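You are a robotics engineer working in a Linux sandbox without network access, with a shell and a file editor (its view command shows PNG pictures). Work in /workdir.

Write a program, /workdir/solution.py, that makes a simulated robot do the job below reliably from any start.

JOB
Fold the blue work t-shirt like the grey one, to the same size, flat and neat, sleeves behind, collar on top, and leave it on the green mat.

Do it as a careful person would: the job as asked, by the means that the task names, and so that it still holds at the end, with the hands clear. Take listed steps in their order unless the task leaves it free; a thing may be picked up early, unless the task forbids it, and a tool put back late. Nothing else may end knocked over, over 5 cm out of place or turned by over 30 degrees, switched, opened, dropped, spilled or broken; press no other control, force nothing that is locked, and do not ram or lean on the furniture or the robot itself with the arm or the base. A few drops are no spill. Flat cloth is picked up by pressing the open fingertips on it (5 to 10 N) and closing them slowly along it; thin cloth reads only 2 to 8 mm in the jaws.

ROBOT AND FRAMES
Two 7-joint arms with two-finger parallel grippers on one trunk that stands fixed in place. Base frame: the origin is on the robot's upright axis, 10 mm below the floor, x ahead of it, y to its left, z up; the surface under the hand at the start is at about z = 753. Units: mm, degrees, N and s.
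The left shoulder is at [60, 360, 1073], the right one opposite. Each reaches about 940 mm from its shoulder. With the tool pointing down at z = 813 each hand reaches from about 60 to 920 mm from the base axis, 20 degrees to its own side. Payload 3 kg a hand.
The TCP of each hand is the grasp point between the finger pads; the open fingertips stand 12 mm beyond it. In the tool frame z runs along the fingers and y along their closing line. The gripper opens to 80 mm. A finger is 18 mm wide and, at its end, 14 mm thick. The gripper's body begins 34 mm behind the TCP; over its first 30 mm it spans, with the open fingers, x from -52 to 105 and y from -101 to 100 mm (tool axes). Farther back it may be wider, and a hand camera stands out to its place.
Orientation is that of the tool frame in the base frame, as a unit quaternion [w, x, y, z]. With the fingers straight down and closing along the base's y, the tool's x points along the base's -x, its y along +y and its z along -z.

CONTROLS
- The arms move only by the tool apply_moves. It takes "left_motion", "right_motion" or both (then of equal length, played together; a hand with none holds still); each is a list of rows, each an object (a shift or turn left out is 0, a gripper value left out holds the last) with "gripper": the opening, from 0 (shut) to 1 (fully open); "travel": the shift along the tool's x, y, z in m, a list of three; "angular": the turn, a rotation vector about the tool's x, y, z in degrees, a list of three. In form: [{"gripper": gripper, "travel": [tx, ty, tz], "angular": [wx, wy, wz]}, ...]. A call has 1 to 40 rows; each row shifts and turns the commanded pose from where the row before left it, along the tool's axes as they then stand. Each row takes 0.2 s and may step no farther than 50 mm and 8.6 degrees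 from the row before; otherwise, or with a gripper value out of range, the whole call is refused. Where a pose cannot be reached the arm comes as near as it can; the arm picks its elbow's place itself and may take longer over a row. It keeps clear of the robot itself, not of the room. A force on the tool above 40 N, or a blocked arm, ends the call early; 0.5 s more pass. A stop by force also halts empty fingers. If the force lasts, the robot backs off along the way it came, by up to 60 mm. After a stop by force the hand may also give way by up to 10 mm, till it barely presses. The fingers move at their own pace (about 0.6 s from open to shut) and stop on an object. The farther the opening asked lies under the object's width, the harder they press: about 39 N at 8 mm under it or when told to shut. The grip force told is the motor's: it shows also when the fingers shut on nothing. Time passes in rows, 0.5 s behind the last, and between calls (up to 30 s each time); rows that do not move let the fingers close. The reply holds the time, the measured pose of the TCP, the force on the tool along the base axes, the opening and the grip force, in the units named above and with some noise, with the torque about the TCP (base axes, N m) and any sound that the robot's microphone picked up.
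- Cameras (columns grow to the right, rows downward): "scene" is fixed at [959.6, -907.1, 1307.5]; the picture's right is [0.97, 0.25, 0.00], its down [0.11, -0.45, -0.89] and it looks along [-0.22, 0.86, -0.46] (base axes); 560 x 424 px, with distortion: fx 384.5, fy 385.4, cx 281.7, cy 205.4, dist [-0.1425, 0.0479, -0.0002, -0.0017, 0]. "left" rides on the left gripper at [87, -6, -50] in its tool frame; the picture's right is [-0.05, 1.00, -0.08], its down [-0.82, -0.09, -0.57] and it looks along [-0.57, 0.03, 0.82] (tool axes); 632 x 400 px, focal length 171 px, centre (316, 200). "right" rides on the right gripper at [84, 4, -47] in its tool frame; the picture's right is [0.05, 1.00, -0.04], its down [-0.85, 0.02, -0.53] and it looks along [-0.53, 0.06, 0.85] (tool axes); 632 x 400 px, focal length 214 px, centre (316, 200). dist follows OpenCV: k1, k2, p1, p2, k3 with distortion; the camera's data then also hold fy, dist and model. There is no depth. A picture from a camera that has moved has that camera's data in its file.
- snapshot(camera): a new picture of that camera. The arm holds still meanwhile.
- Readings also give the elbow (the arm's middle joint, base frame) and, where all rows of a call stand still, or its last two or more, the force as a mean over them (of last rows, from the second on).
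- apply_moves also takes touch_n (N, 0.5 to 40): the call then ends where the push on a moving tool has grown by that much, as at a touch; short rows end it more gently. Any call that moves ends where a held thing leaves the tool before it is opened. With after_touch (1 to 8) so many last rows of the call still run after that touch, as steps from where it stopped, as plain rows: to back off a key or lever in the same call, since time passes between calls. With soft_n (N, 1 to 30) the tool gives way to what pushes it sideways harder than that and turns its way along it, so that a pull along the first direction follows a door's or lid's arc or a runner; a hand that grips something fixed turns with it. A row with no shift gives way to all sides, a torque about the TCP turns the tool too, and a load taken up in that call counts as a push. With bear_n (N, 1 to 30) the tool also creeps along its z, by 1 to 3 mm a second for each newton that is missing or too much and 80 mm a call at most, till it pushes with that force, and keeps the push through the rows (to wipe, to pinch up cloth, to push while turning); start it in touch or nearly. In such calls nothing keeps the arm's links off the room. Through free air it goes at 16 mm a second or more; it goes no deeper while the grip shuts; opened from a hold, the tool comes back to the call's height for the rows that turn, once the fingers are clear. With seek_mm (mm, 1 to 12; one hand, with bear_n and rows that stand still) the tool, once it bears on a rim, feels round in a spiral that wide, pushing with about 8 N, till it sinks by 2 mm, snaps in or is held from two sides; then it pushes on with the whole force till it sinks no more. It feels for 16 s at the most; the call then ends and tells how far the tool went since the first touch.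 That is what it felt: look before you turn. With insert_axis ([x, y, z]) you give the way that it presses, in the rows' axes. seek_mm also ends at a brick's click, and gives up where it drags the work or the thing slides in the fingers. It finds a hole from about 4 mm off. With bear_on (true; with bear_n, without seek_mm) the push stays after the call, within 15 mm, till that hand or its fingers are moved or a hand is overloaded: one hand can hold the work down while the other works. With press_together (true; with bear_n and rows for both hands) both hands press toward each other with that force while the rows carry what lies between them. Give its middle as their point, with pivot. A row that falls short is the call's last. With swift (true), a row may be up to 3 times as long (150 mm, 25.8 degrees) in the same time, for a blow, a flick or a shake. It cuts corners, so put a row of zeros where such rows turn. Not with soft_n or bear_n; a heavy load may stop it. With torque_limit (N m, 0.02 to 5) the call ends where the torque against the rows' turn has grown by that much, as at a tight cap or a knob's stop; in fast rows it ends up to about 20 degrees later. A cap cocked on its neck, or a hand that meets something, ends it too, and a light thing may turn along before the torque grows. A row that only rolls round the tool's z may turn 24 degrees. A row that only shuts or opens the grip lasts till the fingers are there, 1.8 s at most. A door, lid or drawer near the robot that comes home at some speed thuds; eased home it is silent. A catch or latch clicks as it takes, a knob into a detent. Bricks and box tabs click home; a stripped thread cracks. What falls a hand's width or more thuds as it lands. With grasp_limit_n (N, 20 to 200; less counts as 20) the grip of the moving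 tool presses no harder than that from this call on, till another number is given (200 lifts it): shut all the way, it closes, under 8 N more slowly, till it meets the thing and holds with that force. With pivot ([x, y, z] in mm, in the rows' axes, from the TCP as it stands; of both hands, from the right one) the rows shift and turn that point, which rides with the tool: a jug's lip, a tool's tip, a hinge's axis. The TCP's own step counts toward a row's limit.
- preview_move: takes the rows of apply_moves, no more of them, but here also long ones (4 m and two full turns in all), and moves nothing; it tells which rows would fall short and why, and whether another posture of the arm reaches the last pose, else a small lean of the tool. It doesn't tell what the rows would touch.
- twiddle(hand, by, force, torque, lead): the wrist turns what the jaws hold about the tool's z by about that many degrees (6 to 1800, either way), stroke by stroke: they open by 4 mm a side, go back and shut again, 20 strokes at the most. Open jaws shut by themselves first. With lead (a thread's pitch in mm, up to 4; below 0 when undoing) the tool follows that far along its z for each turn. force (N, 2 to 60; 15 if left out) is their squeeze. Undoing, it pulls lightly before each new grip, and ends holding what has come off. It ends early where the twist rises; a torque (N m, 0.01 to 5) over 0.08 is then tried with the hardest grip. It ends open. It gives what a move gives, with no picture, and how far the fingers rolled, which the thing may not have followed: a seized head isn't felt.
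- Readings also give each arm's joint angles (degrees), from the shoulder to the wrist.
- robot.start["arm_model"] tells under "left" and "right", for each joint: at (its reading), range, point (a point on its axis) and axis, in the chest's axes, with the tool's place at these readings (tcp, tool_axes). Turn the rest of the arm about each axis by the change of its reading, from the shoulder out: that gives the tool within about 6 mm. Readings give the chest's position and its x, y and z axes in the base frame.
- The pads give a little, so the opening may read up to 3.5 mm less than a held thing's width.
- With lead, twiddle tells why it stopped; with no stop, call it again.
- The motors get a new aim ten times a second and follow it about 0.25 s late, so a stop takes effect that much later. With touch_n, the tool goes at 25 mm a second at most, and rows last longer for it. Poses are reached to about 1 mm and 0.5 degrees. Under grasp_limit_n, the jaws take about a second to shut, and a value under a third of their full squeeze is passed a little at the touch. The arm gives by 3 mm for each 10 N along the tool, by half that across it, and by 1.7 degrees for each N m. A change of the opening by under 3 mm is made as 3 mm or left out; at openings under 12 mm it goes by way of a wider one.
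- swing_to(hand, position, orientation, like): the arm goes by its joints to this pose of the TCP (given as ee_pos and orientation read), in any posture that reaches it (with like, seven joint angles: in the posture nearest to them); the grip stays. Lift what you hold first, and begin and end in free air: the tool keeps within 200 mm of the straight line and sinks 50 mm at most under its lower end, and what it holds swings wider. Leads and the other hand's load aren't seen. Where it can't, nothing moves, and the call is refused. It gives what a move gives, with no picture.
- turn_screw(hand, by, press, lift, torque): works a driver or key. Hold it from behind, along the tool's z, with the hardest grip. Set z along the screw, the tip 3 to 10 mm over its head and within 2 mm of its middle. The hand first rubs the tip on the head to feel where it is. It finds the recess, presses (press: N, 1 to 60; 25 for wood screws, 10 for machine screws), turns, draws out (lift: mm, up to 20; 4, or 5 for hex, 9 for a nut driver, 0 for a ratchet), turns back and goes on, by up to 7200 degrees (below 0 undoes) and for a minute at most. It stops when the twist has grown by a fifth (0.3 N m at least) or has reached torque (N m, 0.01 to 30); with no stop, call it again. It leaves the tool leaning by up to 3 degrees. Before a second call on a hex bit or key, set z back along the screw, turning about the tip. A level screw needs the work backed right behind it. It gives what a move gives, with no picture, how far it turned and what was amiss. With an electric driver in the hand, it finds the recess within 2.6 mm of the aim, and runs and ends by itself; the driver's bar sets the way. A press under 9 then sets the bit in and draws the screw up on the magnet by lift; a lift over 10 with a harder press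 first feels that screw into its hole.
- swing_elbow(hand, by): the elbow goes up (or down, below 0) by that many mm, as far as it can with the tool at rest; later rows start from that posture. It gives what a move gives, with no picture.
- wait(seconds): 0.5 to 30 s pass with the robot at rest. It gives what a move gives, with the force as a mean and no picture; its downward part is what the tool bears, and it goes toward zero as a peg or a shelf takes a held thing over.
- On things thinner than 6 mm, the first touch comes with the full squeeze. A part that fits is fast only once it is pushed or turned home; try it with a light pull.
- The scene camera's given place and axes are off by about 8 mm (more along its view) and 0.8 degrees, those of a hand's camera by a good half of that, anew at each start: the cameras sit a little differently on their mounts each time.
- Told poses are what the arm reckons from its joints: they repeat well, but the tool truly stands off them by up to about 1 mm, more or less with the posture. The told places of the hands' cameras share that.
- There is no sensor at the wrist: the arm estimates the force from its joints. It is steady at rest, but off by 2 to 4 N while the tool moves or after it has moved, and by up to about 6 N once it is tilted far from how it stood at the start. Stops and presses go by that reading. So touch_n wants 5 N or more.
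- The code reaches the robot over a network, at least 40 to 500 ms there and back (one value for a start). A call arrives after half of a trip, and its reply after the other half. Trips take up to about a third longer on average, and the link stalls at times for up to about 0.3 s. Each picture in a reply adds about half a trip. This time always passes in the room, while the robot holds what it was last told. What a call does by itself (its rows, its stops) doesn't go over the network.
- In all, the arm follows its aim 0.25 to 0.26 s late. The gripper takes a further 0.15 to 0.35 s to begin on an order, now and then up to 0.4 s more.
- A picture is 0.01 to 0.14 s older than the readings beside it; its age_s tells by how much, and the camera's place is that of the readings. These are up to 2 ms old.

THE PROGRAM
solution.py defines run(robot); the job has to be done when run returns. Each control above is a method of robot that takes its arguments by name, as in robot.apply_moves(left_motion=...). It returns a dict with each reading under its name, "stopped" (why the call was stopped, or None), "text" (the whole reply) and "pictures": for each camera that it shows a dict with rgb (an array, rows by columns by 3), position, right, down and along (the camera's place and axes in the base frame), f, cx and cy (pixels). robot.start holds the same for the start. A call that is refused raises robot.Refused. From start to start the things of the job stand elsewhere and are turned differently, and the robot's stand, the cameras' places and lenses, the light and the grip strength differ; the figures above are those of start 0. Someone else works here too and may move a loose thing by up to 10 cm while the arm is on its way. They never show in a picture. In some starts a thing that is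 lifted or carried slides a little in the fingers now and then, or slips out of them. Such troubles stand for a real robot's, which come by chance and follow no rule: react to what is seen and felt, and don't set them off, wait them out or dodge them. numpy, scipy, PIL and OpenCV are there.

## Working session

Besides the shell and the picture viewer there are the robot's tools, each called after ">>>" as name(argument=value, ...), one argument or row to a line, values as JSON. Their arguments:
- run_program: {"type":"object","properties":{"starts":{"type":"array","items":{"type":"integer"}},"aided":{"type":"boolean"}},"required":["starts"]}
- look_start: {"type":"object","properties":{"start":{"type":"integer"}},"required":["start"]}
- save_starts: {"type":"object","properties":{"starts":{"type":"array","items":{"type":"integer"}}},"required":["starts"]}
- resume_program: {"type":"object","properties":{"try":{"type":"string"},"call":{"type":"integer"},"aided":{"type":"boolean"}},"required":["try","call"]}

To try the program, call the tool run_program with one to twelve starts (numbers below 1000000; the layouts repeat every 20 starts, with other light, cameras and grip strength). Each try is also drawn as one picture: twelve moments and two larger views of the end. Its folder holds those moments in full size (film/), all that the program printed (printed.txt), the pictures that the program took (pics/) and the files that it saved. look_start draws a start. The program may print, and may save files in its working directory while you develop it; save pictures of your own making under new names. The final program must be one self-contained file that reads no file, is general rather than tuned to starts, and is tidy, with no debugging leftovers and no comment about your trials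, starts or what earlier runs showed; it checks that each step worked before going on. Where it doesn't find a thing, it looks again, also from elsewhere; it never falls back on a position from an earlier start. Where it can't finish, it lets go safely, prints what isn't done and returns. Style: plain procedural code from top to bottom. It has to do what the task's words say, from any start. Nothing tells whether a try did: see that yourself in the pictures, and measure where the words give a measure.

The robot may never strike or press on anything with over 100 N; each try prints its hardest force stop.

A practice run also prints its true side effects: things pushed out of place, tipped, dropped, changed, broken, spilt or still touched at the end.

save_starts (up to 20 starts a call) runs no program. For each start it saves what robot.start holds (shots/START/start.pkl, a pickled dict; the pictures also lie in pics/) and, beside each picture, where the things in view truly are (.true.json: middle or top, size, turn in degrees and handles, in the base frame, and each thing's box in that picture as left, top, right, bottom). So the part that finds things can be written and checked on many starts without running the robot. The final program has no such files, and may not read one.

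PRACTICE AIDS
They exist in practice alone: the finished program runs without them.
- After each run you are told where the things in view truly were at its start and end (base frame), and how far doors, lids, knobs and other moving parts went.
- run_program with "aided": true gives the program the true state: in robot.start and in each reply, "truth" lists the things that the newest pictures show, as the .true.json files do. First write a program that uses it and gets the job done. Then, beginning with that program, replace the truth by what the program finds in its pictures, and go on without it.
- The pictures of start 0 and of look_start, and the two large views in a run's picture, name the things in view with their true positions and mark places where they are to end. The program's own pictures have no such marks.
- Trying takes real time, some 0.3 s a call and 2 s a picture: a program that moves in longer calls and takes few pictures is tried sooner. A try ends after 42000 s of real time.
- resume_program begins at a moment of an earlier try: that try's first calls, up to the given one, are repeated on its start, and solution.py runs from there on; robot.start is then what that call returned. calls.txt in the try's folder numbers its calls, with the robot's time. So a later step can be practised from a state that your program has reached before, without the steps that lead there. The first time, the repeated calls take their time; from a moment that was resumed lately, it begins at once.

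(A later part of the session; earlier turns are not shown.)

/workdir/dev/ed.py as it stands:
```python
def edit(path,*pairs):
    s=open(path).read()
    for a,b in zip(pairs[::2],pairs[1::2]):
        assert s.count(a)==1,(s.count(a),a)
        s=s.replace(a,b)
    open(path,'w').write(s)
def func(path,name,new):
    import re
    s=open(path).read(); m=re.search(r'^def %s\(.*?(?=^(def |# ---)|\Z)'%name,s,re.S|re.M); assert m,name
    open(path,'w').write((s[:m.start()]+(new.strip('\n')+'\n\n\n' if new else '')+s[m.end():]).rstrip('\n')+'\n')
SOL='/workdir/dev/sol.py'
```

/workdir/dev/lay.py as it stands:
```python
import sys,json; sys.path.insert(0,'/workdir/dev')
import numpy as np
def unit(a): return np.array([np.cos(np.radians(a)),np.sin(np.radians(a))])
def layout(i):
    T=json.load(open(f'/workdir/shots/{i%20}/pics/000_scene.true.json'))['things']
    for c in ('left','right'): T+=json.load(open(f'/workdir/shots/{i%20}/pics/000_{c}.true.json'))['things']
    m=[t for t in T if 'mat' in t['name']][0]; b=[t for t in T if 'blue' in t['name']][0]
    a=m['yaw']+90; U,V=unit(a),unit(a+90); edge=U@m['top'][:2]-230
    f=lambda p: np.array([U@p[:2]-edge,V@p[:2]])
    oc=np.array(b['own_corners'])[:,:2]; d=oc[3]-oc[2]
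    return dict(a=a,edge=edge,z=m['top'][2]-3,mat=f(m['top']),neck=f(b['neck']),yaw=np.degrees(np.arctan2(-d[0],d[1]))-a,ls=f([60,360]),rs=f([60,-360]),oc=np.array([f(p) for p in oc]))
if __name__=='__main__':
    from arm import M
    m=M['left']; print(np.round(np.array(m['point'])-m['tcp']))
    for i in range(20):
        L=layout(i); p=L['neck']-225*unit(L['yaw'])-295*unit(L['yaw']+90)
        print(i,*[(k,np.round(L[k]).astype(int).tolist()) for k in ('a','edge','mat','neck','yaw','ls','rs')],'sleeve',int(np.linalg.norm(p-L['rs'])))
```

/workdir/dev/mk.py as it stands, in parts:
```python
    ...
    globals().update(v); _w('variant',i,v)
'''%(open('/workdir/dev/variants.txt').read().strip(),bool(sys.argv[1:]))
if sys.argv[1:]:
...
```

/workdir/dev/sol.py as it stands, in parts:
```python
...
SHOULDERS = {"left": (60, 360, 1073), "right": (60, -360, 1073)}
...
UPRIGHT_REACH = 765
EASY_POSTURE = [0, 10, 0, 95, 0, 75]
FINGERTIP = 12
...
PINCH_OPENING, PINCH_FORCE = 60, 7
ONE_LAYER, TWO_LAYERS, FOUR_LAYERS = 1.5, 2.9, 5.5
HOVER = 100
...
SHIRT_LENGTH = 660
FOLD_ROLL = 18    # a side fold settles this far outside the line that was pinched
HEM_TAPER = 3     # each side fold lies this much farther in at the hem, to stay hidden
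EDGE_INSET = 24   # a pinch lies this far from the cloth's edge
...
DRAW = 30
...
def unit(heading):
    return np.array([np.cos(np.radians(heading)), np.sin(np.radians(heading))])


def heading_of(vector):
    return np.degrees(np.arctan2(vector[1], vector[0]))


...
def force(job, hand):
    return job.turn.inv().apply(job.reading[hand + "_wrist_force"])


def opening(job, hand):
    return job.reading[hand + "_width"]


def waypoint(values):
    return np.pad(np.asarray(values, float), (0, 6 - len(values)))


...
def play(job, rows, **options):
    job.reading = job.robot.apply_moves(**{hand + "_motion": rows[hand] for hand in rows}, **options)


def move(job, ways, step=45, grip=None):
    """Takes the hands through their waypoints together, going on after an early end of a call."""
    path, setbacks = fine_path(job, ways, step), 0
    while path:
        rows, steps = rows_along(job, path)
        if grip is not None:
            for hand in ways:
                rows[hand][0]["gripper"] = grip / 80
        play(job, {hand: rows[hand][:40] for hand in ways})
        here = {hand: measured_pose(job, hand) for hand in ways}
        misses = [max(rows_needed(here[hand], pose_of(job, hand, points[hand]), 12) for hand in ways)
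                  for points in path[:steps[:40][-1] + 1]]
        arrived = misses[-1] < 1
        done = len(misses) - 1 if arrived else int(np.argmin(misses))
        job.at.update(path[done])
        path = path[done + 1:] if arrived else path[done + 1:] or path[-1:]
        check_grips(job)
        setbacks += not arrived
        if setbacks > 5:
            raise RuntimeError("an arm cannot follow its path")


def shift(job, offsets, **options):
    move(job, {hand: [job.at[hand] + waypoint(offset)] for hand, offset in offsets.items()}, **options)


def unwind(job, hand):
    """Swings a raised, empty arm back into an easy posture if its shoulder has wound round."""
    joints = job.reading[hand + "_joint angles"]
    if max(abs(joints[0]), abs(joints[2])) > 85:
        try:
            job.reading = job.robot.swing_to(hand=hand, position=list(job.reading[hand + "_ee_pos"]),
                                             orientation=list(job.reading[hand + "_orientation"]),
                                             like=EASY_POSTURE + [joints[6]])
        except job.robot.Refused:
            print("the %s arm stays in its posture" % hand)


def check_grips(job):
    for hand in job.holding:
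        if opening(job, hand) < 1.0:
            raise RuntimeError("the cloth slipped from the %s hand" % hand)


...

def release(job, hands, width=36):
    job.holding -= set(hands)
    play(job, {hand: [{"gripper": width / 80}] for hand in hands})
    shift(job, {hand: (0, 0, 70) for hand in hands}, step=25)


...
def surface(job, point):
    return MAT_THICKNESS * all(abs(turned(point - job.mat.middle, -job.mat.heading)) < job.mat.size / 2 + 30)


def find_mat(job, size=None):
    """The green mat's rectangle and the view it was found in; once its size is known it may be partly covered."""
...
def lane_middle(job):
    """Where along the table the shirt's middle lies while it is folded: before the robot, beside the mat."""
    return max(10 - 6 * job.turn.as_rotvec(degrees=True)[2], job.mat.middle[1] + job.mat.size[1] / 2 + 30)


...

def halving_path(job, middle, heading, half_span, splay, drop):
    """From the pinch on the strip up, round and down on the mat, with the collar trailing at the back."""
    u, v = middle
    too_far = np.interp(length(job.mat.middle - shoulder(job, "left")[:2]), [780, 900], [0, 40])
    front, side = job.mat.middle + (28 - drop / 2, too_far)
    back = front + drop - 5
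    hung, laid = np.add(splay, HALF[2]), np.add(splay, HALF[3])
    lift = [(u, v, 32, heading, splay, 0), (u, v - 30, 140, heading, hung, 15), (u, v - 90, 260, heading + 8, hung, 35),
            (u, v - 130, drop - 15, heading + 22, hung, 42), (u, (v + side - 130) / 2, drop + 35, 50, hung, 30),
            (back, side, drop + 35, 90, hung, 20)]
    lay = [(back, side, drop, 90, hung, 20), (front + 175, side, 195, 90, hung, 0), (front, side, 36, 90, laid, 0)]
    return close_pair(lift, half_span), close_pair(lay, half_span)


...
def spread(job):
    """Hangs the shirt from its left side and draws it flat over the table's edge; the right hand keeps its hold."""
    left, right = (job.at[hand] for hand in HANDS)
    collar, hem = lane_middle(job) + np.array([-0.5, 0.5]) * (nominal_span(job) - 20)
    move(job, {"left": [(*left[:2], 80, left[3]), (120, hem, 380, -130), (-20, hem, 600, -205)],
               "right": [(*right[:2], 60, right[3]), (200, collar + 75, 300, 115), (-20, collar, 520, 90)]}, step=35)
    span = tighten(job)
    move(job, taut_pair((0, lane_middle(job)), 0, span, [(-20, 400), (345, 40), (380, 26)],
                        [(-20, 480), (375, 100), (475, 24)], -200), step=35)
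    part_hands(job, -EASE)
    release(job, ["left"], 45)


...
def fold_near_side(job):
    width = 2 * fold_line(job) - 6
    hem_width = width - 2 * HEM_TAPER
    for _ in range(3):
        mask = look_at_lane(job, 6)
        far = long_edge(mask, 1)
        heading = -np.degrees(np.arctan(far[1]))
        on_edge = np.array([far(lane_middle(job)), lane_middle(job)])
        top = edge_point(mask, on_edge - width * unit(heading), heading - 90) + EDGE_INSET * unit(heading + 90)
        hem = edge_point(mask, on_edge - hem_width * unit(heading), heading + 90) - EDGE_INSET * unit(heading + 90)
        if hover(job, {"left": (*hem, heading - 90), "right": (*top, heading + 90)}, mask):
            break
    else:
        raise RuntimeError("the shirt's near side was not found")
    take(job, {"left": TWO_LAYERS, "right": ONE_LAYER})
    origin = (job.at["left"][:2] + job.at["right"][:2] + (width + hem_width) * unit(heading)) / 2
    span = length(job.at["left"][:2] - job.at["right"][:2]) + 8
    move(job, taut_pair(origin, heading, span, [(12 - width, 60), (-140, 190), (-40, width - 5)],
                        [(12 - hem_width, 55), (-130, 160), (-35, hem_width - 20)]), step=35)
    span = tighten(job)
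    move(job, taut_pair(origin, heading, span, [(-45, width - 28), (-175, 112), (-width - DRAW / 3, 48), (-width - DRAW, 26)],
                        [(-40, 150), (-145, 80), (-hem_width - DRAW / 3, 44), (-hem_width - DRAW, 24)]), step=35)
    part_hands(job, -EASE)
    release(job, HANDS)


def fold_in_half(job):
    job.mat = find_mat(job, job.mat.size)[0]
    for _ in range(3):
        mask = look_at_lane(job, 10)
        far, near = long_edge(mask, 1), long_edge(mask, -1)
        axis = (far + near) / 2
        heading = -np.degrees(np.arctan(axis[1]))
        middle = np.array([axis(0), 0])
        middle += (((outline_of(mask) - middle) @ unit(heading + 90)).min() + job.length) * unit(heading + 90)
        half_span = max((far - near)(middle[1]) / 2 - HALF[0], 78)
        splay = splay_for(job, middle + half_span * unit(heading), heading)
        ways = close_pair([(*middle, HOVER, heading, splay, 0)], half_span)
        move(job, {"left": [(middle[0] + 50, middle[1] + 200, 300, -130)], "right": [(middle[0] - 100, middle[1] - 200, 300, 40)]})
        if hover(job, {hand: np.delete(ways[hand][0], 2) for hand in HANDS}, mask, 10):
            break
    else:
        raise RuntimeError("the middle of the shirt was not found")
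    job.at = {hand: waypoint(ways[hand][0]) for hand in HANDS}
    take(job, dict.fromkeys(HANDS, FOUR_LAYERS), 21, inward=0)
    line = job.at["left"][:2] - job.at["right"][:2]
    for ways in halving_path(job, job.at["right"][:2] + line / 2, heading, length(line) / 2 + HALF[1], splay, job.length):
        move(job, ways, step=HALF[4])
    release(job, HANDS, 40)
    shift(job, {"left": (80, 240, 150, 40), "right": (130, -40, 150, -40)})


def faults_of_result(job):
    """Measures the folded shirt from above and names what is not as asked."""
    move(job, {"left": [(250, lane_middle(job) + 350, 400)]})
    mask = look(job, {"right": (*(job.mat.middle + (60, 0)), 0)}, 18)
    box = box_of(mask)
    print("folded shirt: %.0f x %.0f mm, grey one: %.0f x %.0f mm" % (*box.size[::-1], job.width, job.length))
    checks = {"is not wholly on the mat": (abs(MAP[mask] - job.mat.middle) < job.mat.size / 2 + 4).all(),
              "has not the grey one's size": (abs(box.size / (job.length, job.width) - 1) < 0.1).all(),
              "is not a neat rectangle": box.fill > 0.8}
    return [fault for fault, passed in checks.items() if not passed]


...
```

View /workdir/pics/t.png

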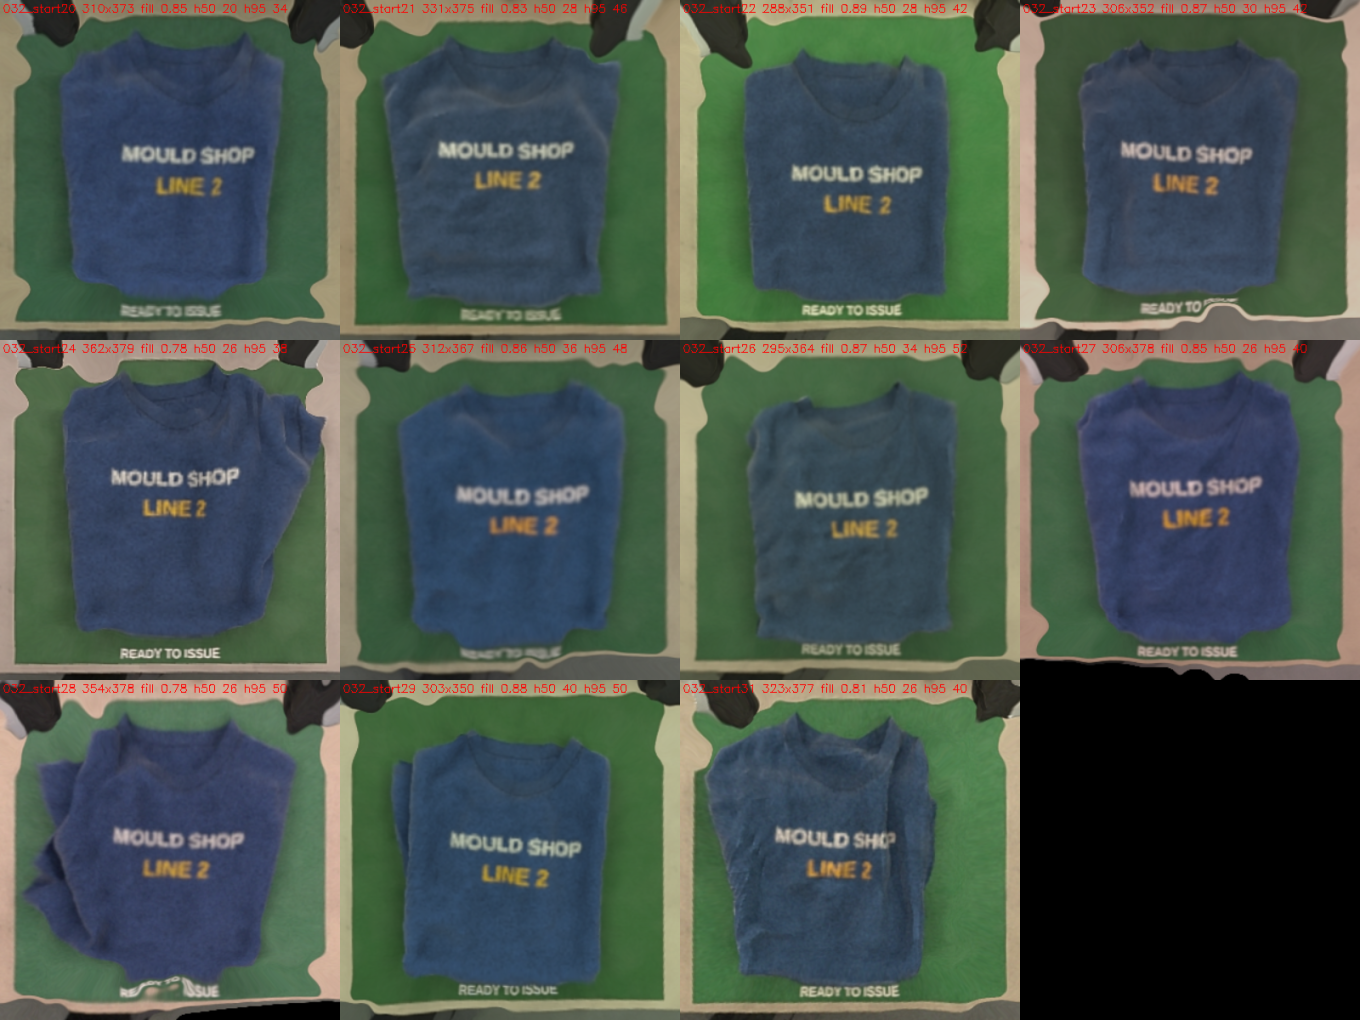

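```bash
cd /workdir; for s in 22 21 24 28 30 31; do echo == $s; sed -n '/^fold_in_half/,/^survey/p' runs/032_start$s/log.txt | sed -n '/^pinch/,$p' | grep -v "snap\|^ -> pinch\|from call\|look v\|w40\.\|w39\.\|w80\|w79" | cut -c1-$([ $s = 30 ] && echo 290 || echo 170) | head -$([ $s = 30 ] && echo 3 || echo 40); done
```

```text
== 22
  77 t=145.7 l[369, -20, 21] F[1, 1, 1] w59.8/0 j31,51,-1,88,6,48,-151 r[200, -20, 21] F[-2, 1, 0] w59.8/0 j31,34,7,127,-45,14,76
  78 t=146.9 l[370, -21, 18] F[1, 2, 7] w59.8/0 j31,51,-0,88,6,47,-151 r[202, -20, 18] F[-2, 0, 5] w59.8/0 j31,34,7,127,-45,14,77
  79 t=150.3 l[370, -21, 19] F[1, 0, 7] w8.1/18 j30,51,-0,89,7,47,-152 r[203, -20, 17] F[-2, 2, 7] w6.5/15 j32,34,6,127,-45,13,77
  80 t=156.8 l[422, -200, 380] F[0, -3, -2] w6.5/14 j42,38,-5,65,7,49,-55 r[423, -384, 382] F[0, 1, -1] w6.5/15 j39,30,-58,86,46,89,-116
  81 t=160.6 l[76, -200, 39] F[2, -2, 2] w6.2/14 j63,37,-0,117,17,16,-41 r[78, -386, 35] F[2, 2, 0] w6.5/15 j57,21,-51,160,74,32,-157
== 21
  81 t=148.2 l[367, 73, 21] F[-1, -2, 1] w59.5/0 j31,59,-2,70,7,61,-161 r[188, 75, 20] F[0, -2, 2] w59.8/0 j25,36,14,120,-62,23,100
  82 t=149.3 l[366, 73, 19] F[-1, -1, 4] w59.8/0 j31,59,-2,70,7,61,-161 r[189, 75, 19] F[1, -3, 6] w59.8/0 j25,36,14,120,-63,23,100
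  83 t=152.1 l[367, 72, 20] F[-1, -1, 4] w17.1/2 j31,59,-2,70,7,61,-161 r[191, 75, 19] F[0, -1, 4] w17.1/2 j25,36,14,120,-62,23,100 stopped in row 3 (left hand): the held
  84 t=153.5 l[367, 70, 20] F[-2, -2, 8] w7.4/30 j31,60,-2,69,7,61,-161 r[192, 76, 19] F[-1, -2, 9] w6.5/20 j25,37,14,119,-62,23,100
  85 t=159.2 l[434, -114, 398] F[-3, -2, 0] w6.8/28 j40,44,-3,56,16,44,-70 r[434, -307, 400] F[0, 2, 2] w6.2/19 j112,-37,-104,91,-7,74,-79
  86 t=163.3 l[68, -113, 38] F[1, -4, 3] w6.8/28 j58,33,3,123,27,14,-62 r[70, -309, 34] F[4, 4, 4] w6.5/20 j98,-23,-118,169,-14,14,-87
== 24
  81 t=174.2 l[382, 55, 21] F[0, -2, 2] w59.7/0 j12,49,18,92,-13,49,-148 r[209, 60, 21] F[2, -2, 3] w60.0/0 j18,38,26,119,-62,28,96
  82 t=175.8 l[382, 55, 18] F[1, -1, 5] w59.7/0 j12,50,18,92,-13,49,-148 r[210, 60, 19] F[0, -2, 5] w60.0/0 j18,39,26,119,-62,28,96
  83 t=183.9 l[382, 55, 18] F[-1, -1, 7] w8.0/18 j12,50,18,92,-13,49,-148 r[210, 61, 18] F[0, -2, 7] w7.6/4 j18,39,25,118,-62,28,96
  84 t=190.2 l[431, -127, 395] F[2, -1, 1] w6.5/14 j24,32,18,74,-5,48,-55 r[430, -319, 395] F[3, -1, 2] w3.4/26 j37,17,-48,93,39,82,-107
  85 t=194.6 l[70, -128, 37] F[3, -4, 2] w6.5/14 j45,30,14,130,-3,10,-30 r[70, -320, 36] F[3, -1, 0] w3.4/27 j55,8,-45,166,53,28,-129
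== 28
  81 t=165.0 l[371, 48, 22] F[2, -1, 1] w60.3/0 j159,-68,-123,97,-60,61,-121 r[204, 52, 21] F[0, -1, -1] w59.7/0 j27,38,18,120,-57,23,93
  82 t=166.5 l[371, 47, 20] F[2, 0, 5] w60.0/0 j159,-68,-123,97,-60,61,-121 r[204, 53, 20] F[-1, -2, 4] w60.0/1 j27,38,18,119,-56,24,93
  83 t=171.2 l[370, 47, 17] F[1, 0, 7] w2.3/28 j159,-68,-123,97,-60,61,-121 r[206, 53, 18] F[1, -1, 8] w3.5/30 j27,39,18,119,-57,23,93
  84 t=174.3 l[371, 47, 20] F[1, 0, 4] w60.0/0 j159,-68,-123,97,-60,61,-121 r[206, 54, 20] F[1, 2, 4] w60.0/0 j27,38,18,119,-56,23,93
  85 t=176.0 l[371, 48, 85] F[0, 0, -1] w60.0/0 j156,-63,-117,99,-56,66,-122 r[204, 49, 84] F[1, 0, -2] w60.3/0 j23,29,24,124,-48,27,86
  86 t=177.2 l[371, 48, 91] F[1, 1, -1] w60.0/0 j155,-63,-116,99,-56,66,-122 r[204, 52, 91] F[1, 0, 0] w60.3/0 j22,28,24,124,-47,28,85
  87 t=178.7 l[370, 47, 21] F[0, 1, 2] w60.0/0 j159,-68,-123,97,-60,61,-121 r[204, 53, 21] F[1, -1, -1] w60.6/0 j28,38,17,120,-55,23,92
  88 t=180.8 l[371, 47, 20] F[-1, 1, 4] w60.0/0 j159,-68,-123,97,-60,61,-121 r[206, 53, 20] F[0, 1, 4] w59.4/0 j28,38,17,120,-56,23,92
  89 t=182.3 l[371, 47, 19] F[-1, 1, 7] w60.0/0 j159,-68,-123,97,-60,61,-122 r[206, 53, 20] F[-2, 0, 6] w59.7/0 j28,38,17,119,-55,24,92
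  90 t=186.6 l[370, 47, 17] F[0, 1, 7] w3.2/42 j159,-68,-123,97,-60,61,-121 r[207, 53, 18] F[1, -1, 6] w6.4/29 j28,38,16,120,-56,22,92
  91 t=189.0 l[371, 48, 19] F[0, 2, 3] w60.0/0 j159,-68,-123,97,-60,61,-121
  92 t=190.5 l[370, 48, 85] F[1, 0, -1] w60.6/0 j156,-63,-117,99,-56,66,-122
  93 t=191.6 l[371, 47, 90] F[1, -1, 0] w60.6/0 j156,-63,-117,98,-56,67,-122
  94 t=193.1 l[371, 47, 21] F[1, 0, 0] w60.3/0 j159,-68,-122,97,-60,61,-121
  95 t=195.3 l[371, 48, 19] F[0, 2, 8] w59.4/0 j158,-68,-123,97,-60,60,-121
  96 t=198.3 l[371, 47, 17] F[1, 0, 6] w3.2/41 j159,-68,-123,97,-61,61,-121
  97 t=200.5 l[372, 49, 19] F[0, 4, 5] w59.2/0 j159,-68,-123,97,-61,60,-121
  98 t=202.0 l[369, 47, 86] F[1, 1, 0] w59.4/0 j155,-63,-117,99,-56,66,-122
  99 t=203.1 l[371, 47, 91] F[1, 0, 0] w59.4/0 j155,-63,-116,99,-56,67,-122
  100 t=204.6 l[371, 47, 21] F[1, -1, 2] w59.4/0 j159,-68,-122,96,-60,62,-122
  101 t=206.0 l[371, 47, 19] F[0, 0, 6] w59.4/0 j159,-69,-122,96,-60,62,-122
  102 t=210.1 l[370, 47, 17] F[2, -1, 7] w3.2/40 j159,-69,-123,96,-61,61,-121
  103 t=215.8 l[426, -112, 391] F[-1, -3, -1] w3.2/40 j164,-51,-103,84,-58,57,-28 r[425, -296, 388] F[0, 2, 0] w6.1/28 j53,22,-62,96,44,82,-110
  104 t=219.9 l[74, -114, 36] F[1, -3, 0] w3.2/40 j164,-76,-111,127,-96,55,22 r[71, -300, 35] F[2, 5, 0] w6.1/28 j81,21,-58,163,75,35,-139
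== 30
  82 t=164.4 l[373, -8, 22] F[0, 1, 2] w59.5/0 j31,65,-8,64,11,54,-153 r[200, -18, 22] F[0, -1, 2] w60.2/0 j38,42,-5,113,-56,8,82
  83 t=165.8 l[372, -8, 19] F[0, 0, 4] w59.8/0 j31,65,-8,64,11,53,-153 r[201, -18, 21] F[-2, -1, 6] w60.2/0 j38,42,-5,113,-56,8,82
  84 t=173.0 l[372, -9, 17] F[0, 0, 8] w8.6/7 j31,65,-8,63,11,53,-153 r[202, -18, 19] F[0, -2, 8] w3.5/25 j38,43,-6,112,-56,8,81
== 31
  78 t=141.4 l[376, 60, 21] F[1, 1, 0] w60.2/0 j31,62,-1,66,6,62,-158 r[214, 56, 21] F[0, 0, 0] w60.0/0 j33,36,2,122,-53,14,90
  79 t=142.5 l[375, 60, 18] F[2, 0, 4] w60.2/0 j31,62,-1,66,6,61,-158 r[215, 57, 18] F[-1, -1, 7] w60.0/0 j34,37,2,121,-53,14,90
  80 t=145.9 l[375, 59, 18] F[2, 0, 7] w7.0/28 j31,62,-1,66,6,61,-157 r[216, 57, 18] F[1, -1, 7] w6.0/28 j33,37,2,121,-52,14,90
  81 t=152.0 l[432, -222, 398] F[2, 1, 3] w6.2/25 j43,57,11,52,25,-0,-86 r[434, -399, 400] F[-1, 2, -1] w6.0/27 j102,-49,-95,90,-21,80,-78
  82 t=156.8 l[71, -221, 38] F[3, -2, 2] w6.0/24 j70,45,-4,102,27,22,-53 r[71, -401, 36] F[2, 2, 0] w6.0/27 j69,-41,-118,161,-52,35,-77
```

```bash
cd /workdir; grep "out of reach" runs/032_start30/log.txt | head -2 | cut -c1-280; for s in 28 24; do echo == $s; grep -v "snap\|^ ->\|look v\|^pinch\|^hover\|^tighten\| fit" runs/032_start$s/log.txt | awk '/from call/{print;next} {match($0,/l\[[^]]*\]/);p=substr($0,RSTART,RLENGTH); if(!RSTART)next; match($0,/ j[-0-9,]*/); j=substr($0,RSTART+2,RLENGTH-2); split(j,a,","); if((a[1]-l)^2>100||$3=="SWING"){print $1,$3=="SWING"?"SWING":"",p,j; l=a[1]}}' | head -34; done; echo; for s in 20 22 24 25 28 30; do echo $s $(grep -B1 "^ -> pinch" runs/032_start$s/log.txt | grep -o "w[0-9.]*/[0-9]*\|^--" | tr '\n' ' '); done
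```

```text
  86 t=177.5 r[200, -19, 48] F[-1, 0, 0] w60.5/0 j35,38,-3,115,-53,10,78 right hand out of reach, approached as far as the arm can: row 2 (row 2: the arm would meet the other arm; short by 15.0 mm and 0.0 degrees)
  87 t=178.5 r[200, -19, 48] F[-1, 0, 0] w60.5/0 j35,38,-3,115,-53,10,78 right hand out of reach, approached as far as the arm can: row 1 (row 1: the arm would meet the other arm; short by 19.0 mm and 0.0 degrees)
== 28
find_model from call 8
take_left_side from call 10
drag from call 13
spread from call 30
31  l[-20, 324, 597] 49,-64,-11,124,-11,119,-165
35  l[475, 359, 26] 136,-61,-131,98,-58,50,-168
fold_far_side from call 38
39  l[282, 259, 491] 68,-20,-43,110,-26,93,-60
41  l[398, 347, 99] 41,34,-41,120,36,39,-115
50  l[430, 374, 23] 136,-52,-138,109,-52,42,-60
fold_near_side from call 53
54  l[259, 189, 489] 84,-21,-48,109,-27,96,-50
57  l[228, 332, 100] 102,-25,-109,151,-51,30,-53
60  l[233, 333, 18] 123,-36,-134,144,-73,26,-37
71  l[202, 358, 93] 95,-21,-108,156,-51,26,-56
fold_in_half from call 71
74  l[262, 190, 490] 78,-18,-45,108,-24,95,-53
77  l[338, 252, 300] 96,-17,-83,125,-21,59,-103
78  l[371, 47, 100] 158,-56,-122,100,-48,62,-125
107  l[153, 127, 254] 105,-70,-71,152,-69,71,32
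108  l[250, 392, 400] 80,-67,-58,129,-52,98,40
110 SWING l[249, 391, 400] 80,-67,-57,129,-52,98,40
survey from call 111
== 24
find_model from call 8
take_left_side from call 10
drag from call 13
spread from call 30
31  l[-22, 316, 596] 49,-59,-11,121,-11,117,-167
34  l[472, 343, 21] 144,-60,-135,92,-52,51,-171
fold_far_side from call 37
38  l[281, 242, 490] 118,29,-115,104,11,89,-91
41  l[399, 354, 100] -9,28,10,116,-8,37,-86
fold_near_side from call 54
55  l[260, 175, 490] 8,-8,18,102,-11,92,-64
66  l[432, 360, 218] -3,21,4,106,-1,53,-90
fold_in_half from call 71
78  l[383, 56, 100] 11,41,19,94,-11,56,-149
84  l[431, -127, 395] 24,32,18,74,-5,48,-55
85  l[70, -128, 37] 45,30,14,130,-3,10,-30
88  l[151, 113, 256] 26,-20,9,154,11,35,-24
89  l[251, 375, 400] 1,-19,-2,127,-1,72,-1
survey from call 91

20 w3.7/23 -- w4.1/24 w3.7/25 -- w8.5/4 w3.3/25 -- w3.7/25 w2.6/22 -- w6.3/18 w7.0/19
22 w4.0/20 -- w4.3/27 w3.4/27 -- w4.3/21 w3.4/27 -- w4.0/21 w2.8/22 -- w8.1/18 w6.5/15
24 w3.8/29 -- w4.4/24 w2.5/19 -- w3.8/20 w2.5/19 -- w3.6/26 w2.9/29 -- w8.0/18 w7.6/4
25 w4.2/33 -- w4.2/25 w2.5/23 -- w3.6/33 w2.5/22 -- w3.6/22 w2.5/28 -- w5.3/22 w8.4/6 -- w5.0/28 -- w8.4/6
28 w3.8/35 -- w2.9/42 w2.3/44 -- w4.1/31 w2.3/44 -- w3.2/44 w2.3/44 -- w2.3/28 w3.5/30 -- w3.2/42 w6.4/29 -- w3.2/41 -- w3.2/40
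30 w4.8/27 -- w3.8/29 w3.5/7 -- w3.8/20 w3.2/6 -- w3.8/31 w4.2/11 -- w8.6/7 w3.5/25
```

```bash
cd /workdir/dev; cat > /tmp/e.py <<'EOF'
from ed import *
func(SOL,'pinch','''
def pinch(job, hands, height, width, push):
    """Presses the hovering hands on the cloth and shuts them along it."""
    move(job, {hand: [(*job.at[hand][:2], surface(job, job.at[hand][:2]) + z, *job.at[hand][3:])
                      for z in (height + 10, height)] for hand in hands}, grip=width)
    for _ in range(3):
        play(job, {hand: [{"gripper": width / 80}] * 3 for hand in hands}, bear_n=push)
        if all(force(job, hand)[2] > push - 3 for hand in hands):
            break
    stages = [*np.linspace(width, 18, 4)[1:], 0]
    for _ in range(4):
        play(job, {hand: [{"gripper": stage / 80} for stage in stages] for hand in hands}, bear_n=push, grasp_limit_n=100)
        widest = max(opening(job, hand) for hand in hands)
        if not job.reading["stopped"] and widest < 14:
            break
        stages = [stage for stage in stages if stage < widest - 4] or [0]
    play(job, {hand: [{"gripper": 0, "travel": [0, 0, -0.002]}] * 3 for hand in hands}, grasp_limit_n=200)
''')
func(SOL,'take','''
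def take(job, least, height=18, width=PINCH_OPENING, push=PINCH_FORCE, inward=5):
    """Pinches until each hand holds its `least` mm of cloth: each new try wider, harder and farther from the edge."""
    hands = list(least)
    for attempt in range(4):
        if attempt:
            play(job, {hand: [{"gripper": width / 80}] for hand in hands})
            shift(job, {hand: (*inward * unit(job.at[hand][3]), 10) for hand in hands})
        pinch(job, hands, height, min(width + 8 * attempt, 80), push + 1.5 * attempt)
        hands = [hand for hand in hands if opening(job, hand) < least[hand]]
        if not hands:
            break
    job.holding |= set(least)
    check_grips(job)
''')
func(SOL,'unwind','''
def unwind(job, hand):
    """Swings a raised, empty arm back into an easy posture if its shoulder has wound round."""
    joints, position = job.reading[hand + "_joint angles"], list(job.reading[hand + "_ee_pos"])
    outward = float(heading_of(np.subtract(position, SHOULDERS[hand])))
    if abs(joints[0] - outward) > 60:
        try:
            job.reading = job.robot.swing_to(hand=hand, position=position, like=[outward, *EASY_POSTURE, joints[6]],
                                             orientation=list(job.reading[hand + "_orientation"]))
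        except job.robot.Refused:
            print("the %s arm stays in its posture" % hand)
''')
edit(SOL,'EASY_POSTURE = [0, 10, 0, 95, 0, 75]','EASY_POSTURE = (10, 0, 95, 0, 85)','arrived = misses[-1] < 1\n','arrived = misses[-1] < 1 + setbacks / 2\n',
'21, inward=0)','21, 76, 9, 0)','FOLD_ROLL = 18','FOLD_ROLL = 23','HEM_TAPER = 3 ','HEM_TAPER = -2','job.mat.size[1] / 2 + 30)','job.mat.size[1] / 2 + 70)',
'(-width - DRAW, 26)','(-width - DRAW + 8, 26)')
EOF
PYTHONPATH=. python3 /tmp/e.py; python3 kin.py 1 4 5 8 10 14 15 17 18;  python3 mk.py ../runs/028_start13/state_100.pkl <<< "_half(job); print(faults_of_result(job))"; cd ..; python3 - <<'EOF'
import glob,re,numpy as np
for r in sorted(glob.glob('runs/032*')):
    st=None;M={}
    for l in open(r+'/log.txt'):
        m=re.match(r'(take_left|spread|fold_\w+)',l)
        if m: st=m[1][:6]
        for h,j in re.findall(r'([lr])\[[^F]*F[^j]*j([-\d,]+)',l):
            q=np.array(j.split(','),int); M.setdefault((h,st),[]).append(abs(q[0]))
    print(r[-2:],*['%s:%s:%d'%(*k,max(v)) for k,v in M.items() if max(v)>90])
EOF
```

```text
1 drag r [ 120 -260]; khover:37<fold_in_half:719 [e77 g107 l0]; ktake:38<fold_in_half:724 [e90 g115 l0]; fold_in_half:727<<module>:63 [e220 g133 l0]; fold_in_half:727<<module>:63 [e223 g158 l0]; shift:191<release:248 [e18 g154 l0]
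4 drag r [ 120 -265]; shift:191<fold_in_half:729 [e0 g174 l0]
5 drag l [  40 -361]; khover:37<fold_in_half:719 [e0 g8 l50]
8 drag r [ 120 -258]; shift:191<fold_in_half:729 [e0 g173 l0]
10 drag l [  40 -290]; drag r [  40 -330]; spread:649<<module>:60 [e2 g449 l0]
14 drag r [ 120 -282]
15 drag r [ 100 -350]
17 drag l [  40 -358]
18 drag r [ 100 -362]; spread:649<<module>:60 [e6 g449 l0]
20
21 r:fold_i:112
22
23
24 l:spread:144 l:fold_f:118
25 l:spread:110 l:fold_f:108 l:fold_n:93
26
27 l:spread:139 l:fold_f:120
28 l:spread:136 l:fold_f:136 l:fold_n:124 r:fold_i:128 l:fold_i:164
29
30
31 r:fold_i:102
```

>>> resume_program(
  try="028_start13",
  call=100,
  aided=true,
)

```text
start 13: the program ran to its end; ended at 224 s after 32 calls; force stops 0; side effects: none; picture: runs/033_start13/film.png
truly, at the start (base frame, mm): green mat top [574.0, -372.0, 737.0], turned -90.0 degrees; blue work t-shirt middle [634.0, 320.0, 738.0], its own corners (two of the hem, then the upper outer ends) [[473.0, 618.0, 736.0], [762.0, 222.0, 742.0], [782.0, -50.0, 735.0], [731.0, 672.0, 735.0]], the middle of its top edge [888.0, 321.0, 736.0], 75% lying open
truly, at the end (base frame, mm): green mat top [574.0, -372.0, 737.0], turned -90.0 degrees; blue work t-shirt middle [561.0, -337.0, 752.0], its own corners (two of the hem, then the upper outer ends) [[677.0, -272.0, 754.0], [685.0, -418.0, 740.0], [653.0, -292.0, 764.0], [660.0, -357.0, 746.0]], the middle of its top edge [730.0, -332.0, 739.0], 28% lying open
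folded shirt: 294 x 362 mm, grey one: 284 x 354 mm
[]
top 44
```

```bash
cd /workdir; python3 dev/res.py runs/033*; grep -v "snap\|^ ->" runs/033*/log.txt | cut -c1-200 | head -20
```

```text
033_start13 286x366 fill 0.88 h50 32 h95 42 widths [247, 264, 276, 280] u 37 403 v 177 -108
variant 0 {}
fold_in_half from call 0
  1 t=172.1 r[180, -250, 566] F[-1, -1, 0] w80.0/0 j-3,-2,14,85,4,112,12
  3 t=176.1 l[258, 161, 490] F[-3, 0, 1] w79.7/0 j48,7,-25,87,-11,92,-67 r[260, -200, 490] F[0, 0, 2] w80.0/0 j2,4,20,91,-15,91,-67
  4 t=178.4 SWING l[259, 162, 490] F[-2, 2, 0] w79.7/0 j3,7,24,87,-16,93,-63 r[260, -200, 490] F[-1, 0, 1] w80.0/0 j2,4,20,91,-15,91,-67
 look v -266.0 414.0 160+270 170+260 182+244 196+232 212+210
  7 t=181.0 l[354, 290, 299] F[-1, 1, 1] w79.7/0 j-10,18,19,101,-6,62,-120 r[204, -110, 300] F[-2, -1, 2] w80.0/0 j6,2,22,122,-1,56,-12
hover from call 7
  8 t=184.2 l[383, 87, 100] F[1, 2, 0] w59.5/0 j3,56,28,72,-22,67,-150 r[226, 94, 101] F[0, 0, 0] w60.2/0 j35,38,8,104,-31,31,69
pinch from call 10
  11 t=185.9 l[382, 87, 21] F[0, 0, 1] w75.5/0 j4,65,26,68,-23,63,-151 r[227, 94, 21] F[-1, -1, 1] w76.2/0 j38,47,4,100,-34,25,73
  12 t=187.1 l[382, 86, 17] F[-1, 1, 10] w75.5/0 j4,65,26,68,-24,62,-151 r[228, 94, 18] F[-2, -2, 7] w76.2/0 j38,48,4,100,-34,24,73
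  13 t=192.1 l[382, 86, 18] F[-1, 1, 10] w7.4/13 j4,65,26,69,-24,61,-151 r[230, 95, 19] F[-2, 0, 9] w6.7/15 j38,48,4,99,-34,24,73
  14 t=193.3 l[382, 87, 19] F[0, 2, 3] w7.4/13 j4,64,26,69,-24,62,-151 r[227, 94, 20] F[-1, 0, 2] w6.7/14 j38,48,4,100,-34,25,73
  15 t=200.1 l[430, -254, 386] F[-1, 0, -1] w7.0/12 j35,66,14,40,-4,5,-60 r[429, -427, 387] F[-2, 1, -1] w6.4/15 j7,39,-34,61,46,96,-112
  16 t=204.6 l[81, -251, 37] F[1, 0, 1] w6.7/12 j49,49,10,96,-2,24,-34 r[79, -428, 37] F[-2, 2, 1] w6.7/14 j22,20,-30,151,64,31,-159
  17 t=206.6 l[82, -251, 37] F[-2, 3, 0] w39.7/0 j49,49,10,95,-2,25,-33 r[80, -428, 37] F[-2, -1, 2] w39.7/0 j22,20,-30,151,64,31,-159
  18 t=207.9 l[80, -252, 106] F[0, 2, -1] w39.7/0 j48,41,12,98,-1,30,-33 r[80, -426, 106] F[-3, 0, 2] w39.7/0 j26,3,-38,156,40,32,-140
  19 t=210.7 l[161, -13, 256] F[0, 1, 1] w39.7/0 j38,6,2,128,3,34,-12 r[212, -466, 256] F[-2, 0, 1] w39.7/0 j21,-5,-36,138,22,40,-82
  20 t=213.4 l[252, 361, 400] F[0, 2, 0] w39.7/0 j16,-5,-16,115,-1,70,1
```

```bash
cd /workdir; python3 dev/stages.py 3 : runs/032_start31 runs/032_start21 runs/032_start26 runs/032_start22
```

```text
(no output)
```

View /workdir/pics/t.png

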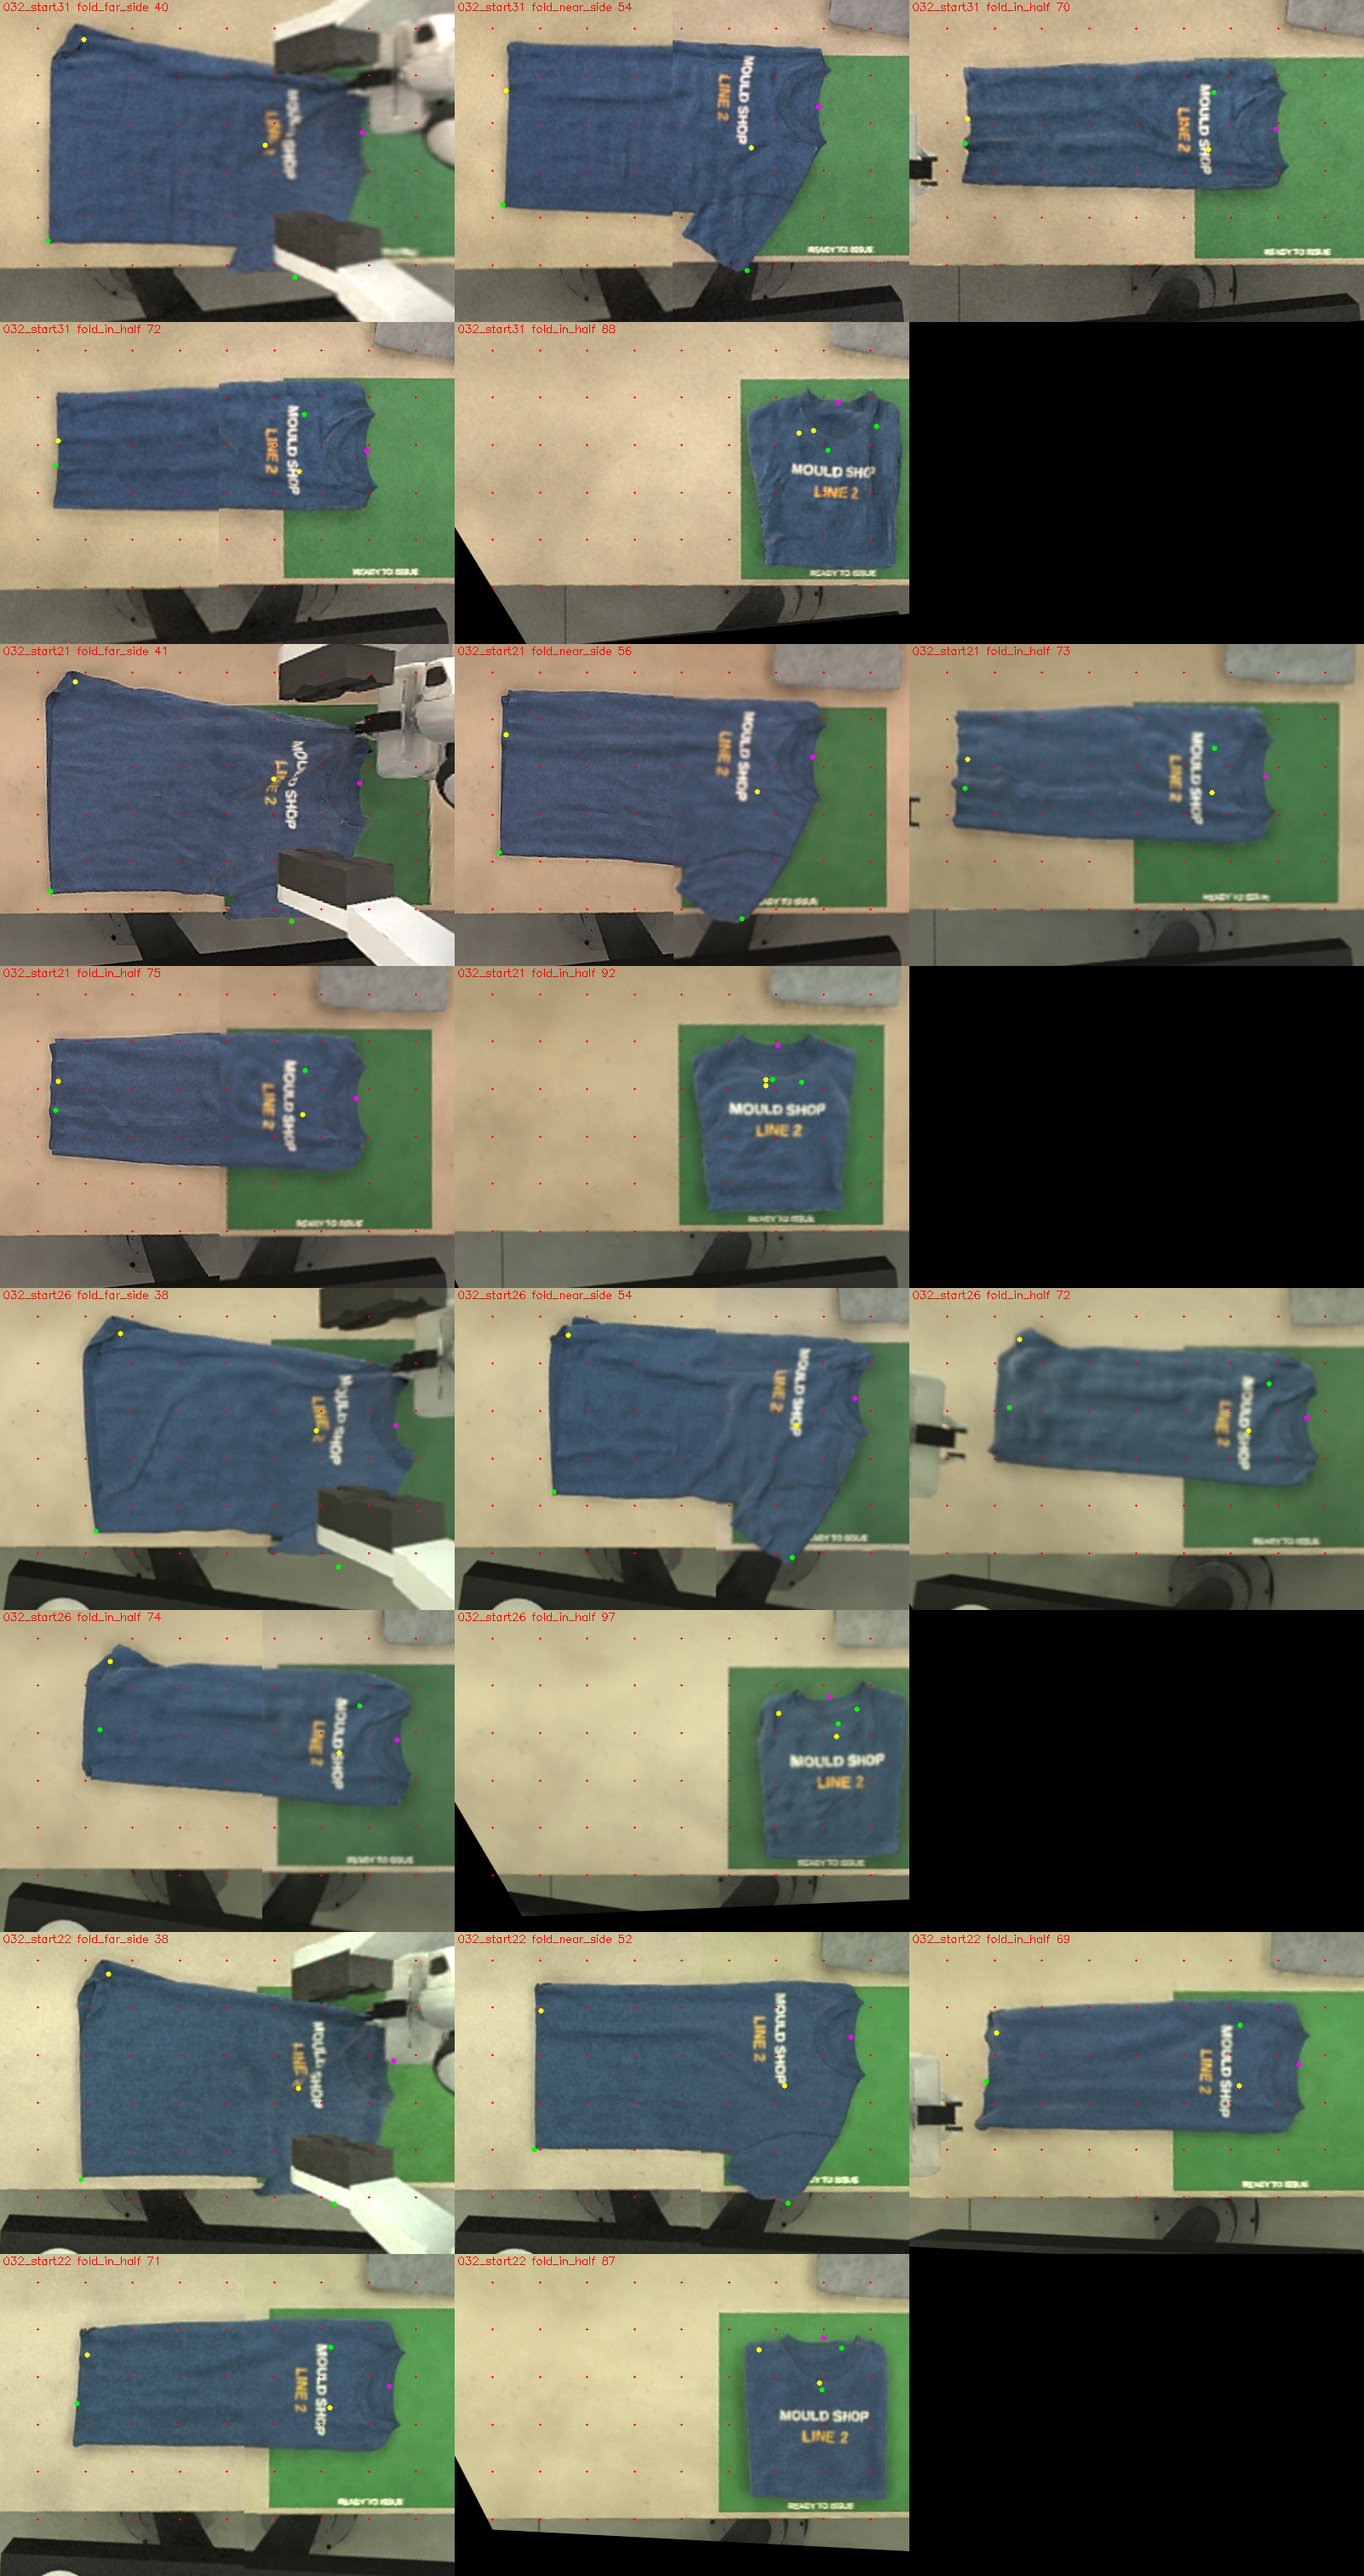

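```bash
cd /workdir/dev; cat > /tmp/e.py <<'EOF'
from ed import *
edit(SOL,'''[{"gripper": 0, "travel": [0, 0, -0.002]}] * 3 for hand in hands}, grasp_limit_n=200)''','''[{"travel": [0, 0, -0.002]}] * 3 + [{}] * 2 for hand in hands})''',
'ONE_LAYER, TWO_LAYERS, FOUR_LAYERS = 1.5, 2.9, 5.5','ONE_LAYER, TWO_LAYERS, THREE_LAYERS = 2.2, 3.8, 5.6','FOUR_LAYERS','THREE_LAYERS',
'if opening(job, hand) < least[hand]','if thickness(job, hand) < least[hand]',
'def waypoint(values):','''def thickness(job, hand):
    """How thick the cloth in the jaws would be without their squeeze."""
    return opening(job, hand) + 0.025 * job.reading[hand + "_finger_force"]


def waypoint(values):''',
'job.mat.size[1] / 2 + 70)','job.mat.size[1] / 2 + 55)',
'''    release(job, ["left"], 45)
''','''    release(job, ["left"], 45, brush=(25, 55, -3))
''',
'''def release(job, hands, width=36):
    job.holding -= set(hands)
    play(job, {hand: [{"gripper": width / 80}] for hand in hands})
    shift(job, {hand: (0, 0, 70) for hand in hands}, step=25)
''','''def release(job, hands, width=36, brush=()):
    """Opens the hands and lifts them, after a stroke that lays the pinched cloth flat."""
    job.holding -= set(hands)
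    play(job, {hand: [{"gripper": width / 80}] for hand in hands})
    move(job, {hand: [job.at[hand] + waypoint(brush) + waypoint((0, 0, z)) for z in (0, 70)] for hand in hands}, step=25)
''','(60, 0)), 0)}, 18)','(60, 0)), 0)}, 28)',
'''    job.mat = find_mat(job, job.mat.size)[0]
''','''    job.mat = find_mat(job, job.mat.size)[0]
    drop = min(job.length - 4, 0.54 * SHIRT_LENGTH * job.scale)
''','.min() + job.length)','.min() + drop)','splay, job.length)','splay, drop)')
open('/workdir/dev/variants.txt','w').write('{}')
EOF
PYTHONPATH=. python3 /tmp/e.py; python3 mk.py; python3 kin.py 1 5 8; cat > sum.sh <<'EOF'
#!/bin/bash
# summary of runs
for r in "$@"; do echo ${r##*_start} $(sed -n '/^fold_in_half/,$p' $r/log.txt | grep "look v" | head -1 | sed 's/look v//; s/\.0//g') sw$(grep -c SWING $r/log.txt) oor$(grep -c "out of reach" $r/log.txt) hv$(grep -c "hover False" $r/log.txt) '|' $(grep -B1 "^ -> pinch" $r/log.txt | grep -o "w[0-9.]*/[0-9]*\|^--" | tr '\n' ' ' | sed 's/w//g; s/ -- /, /g'); done
EOF
chmod +x sum.sh
```

```text
1 drag r [ 120 -260]; spread:655<<module>:60 [e7 g449 l0]
5 drag l [  40 -361]; khover:37<fold_in_half:726 [e0 g13 l51]
8 drag r [ 120 -258]; shift:196<fold_in_half:736 [e0 g173 l0]
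```

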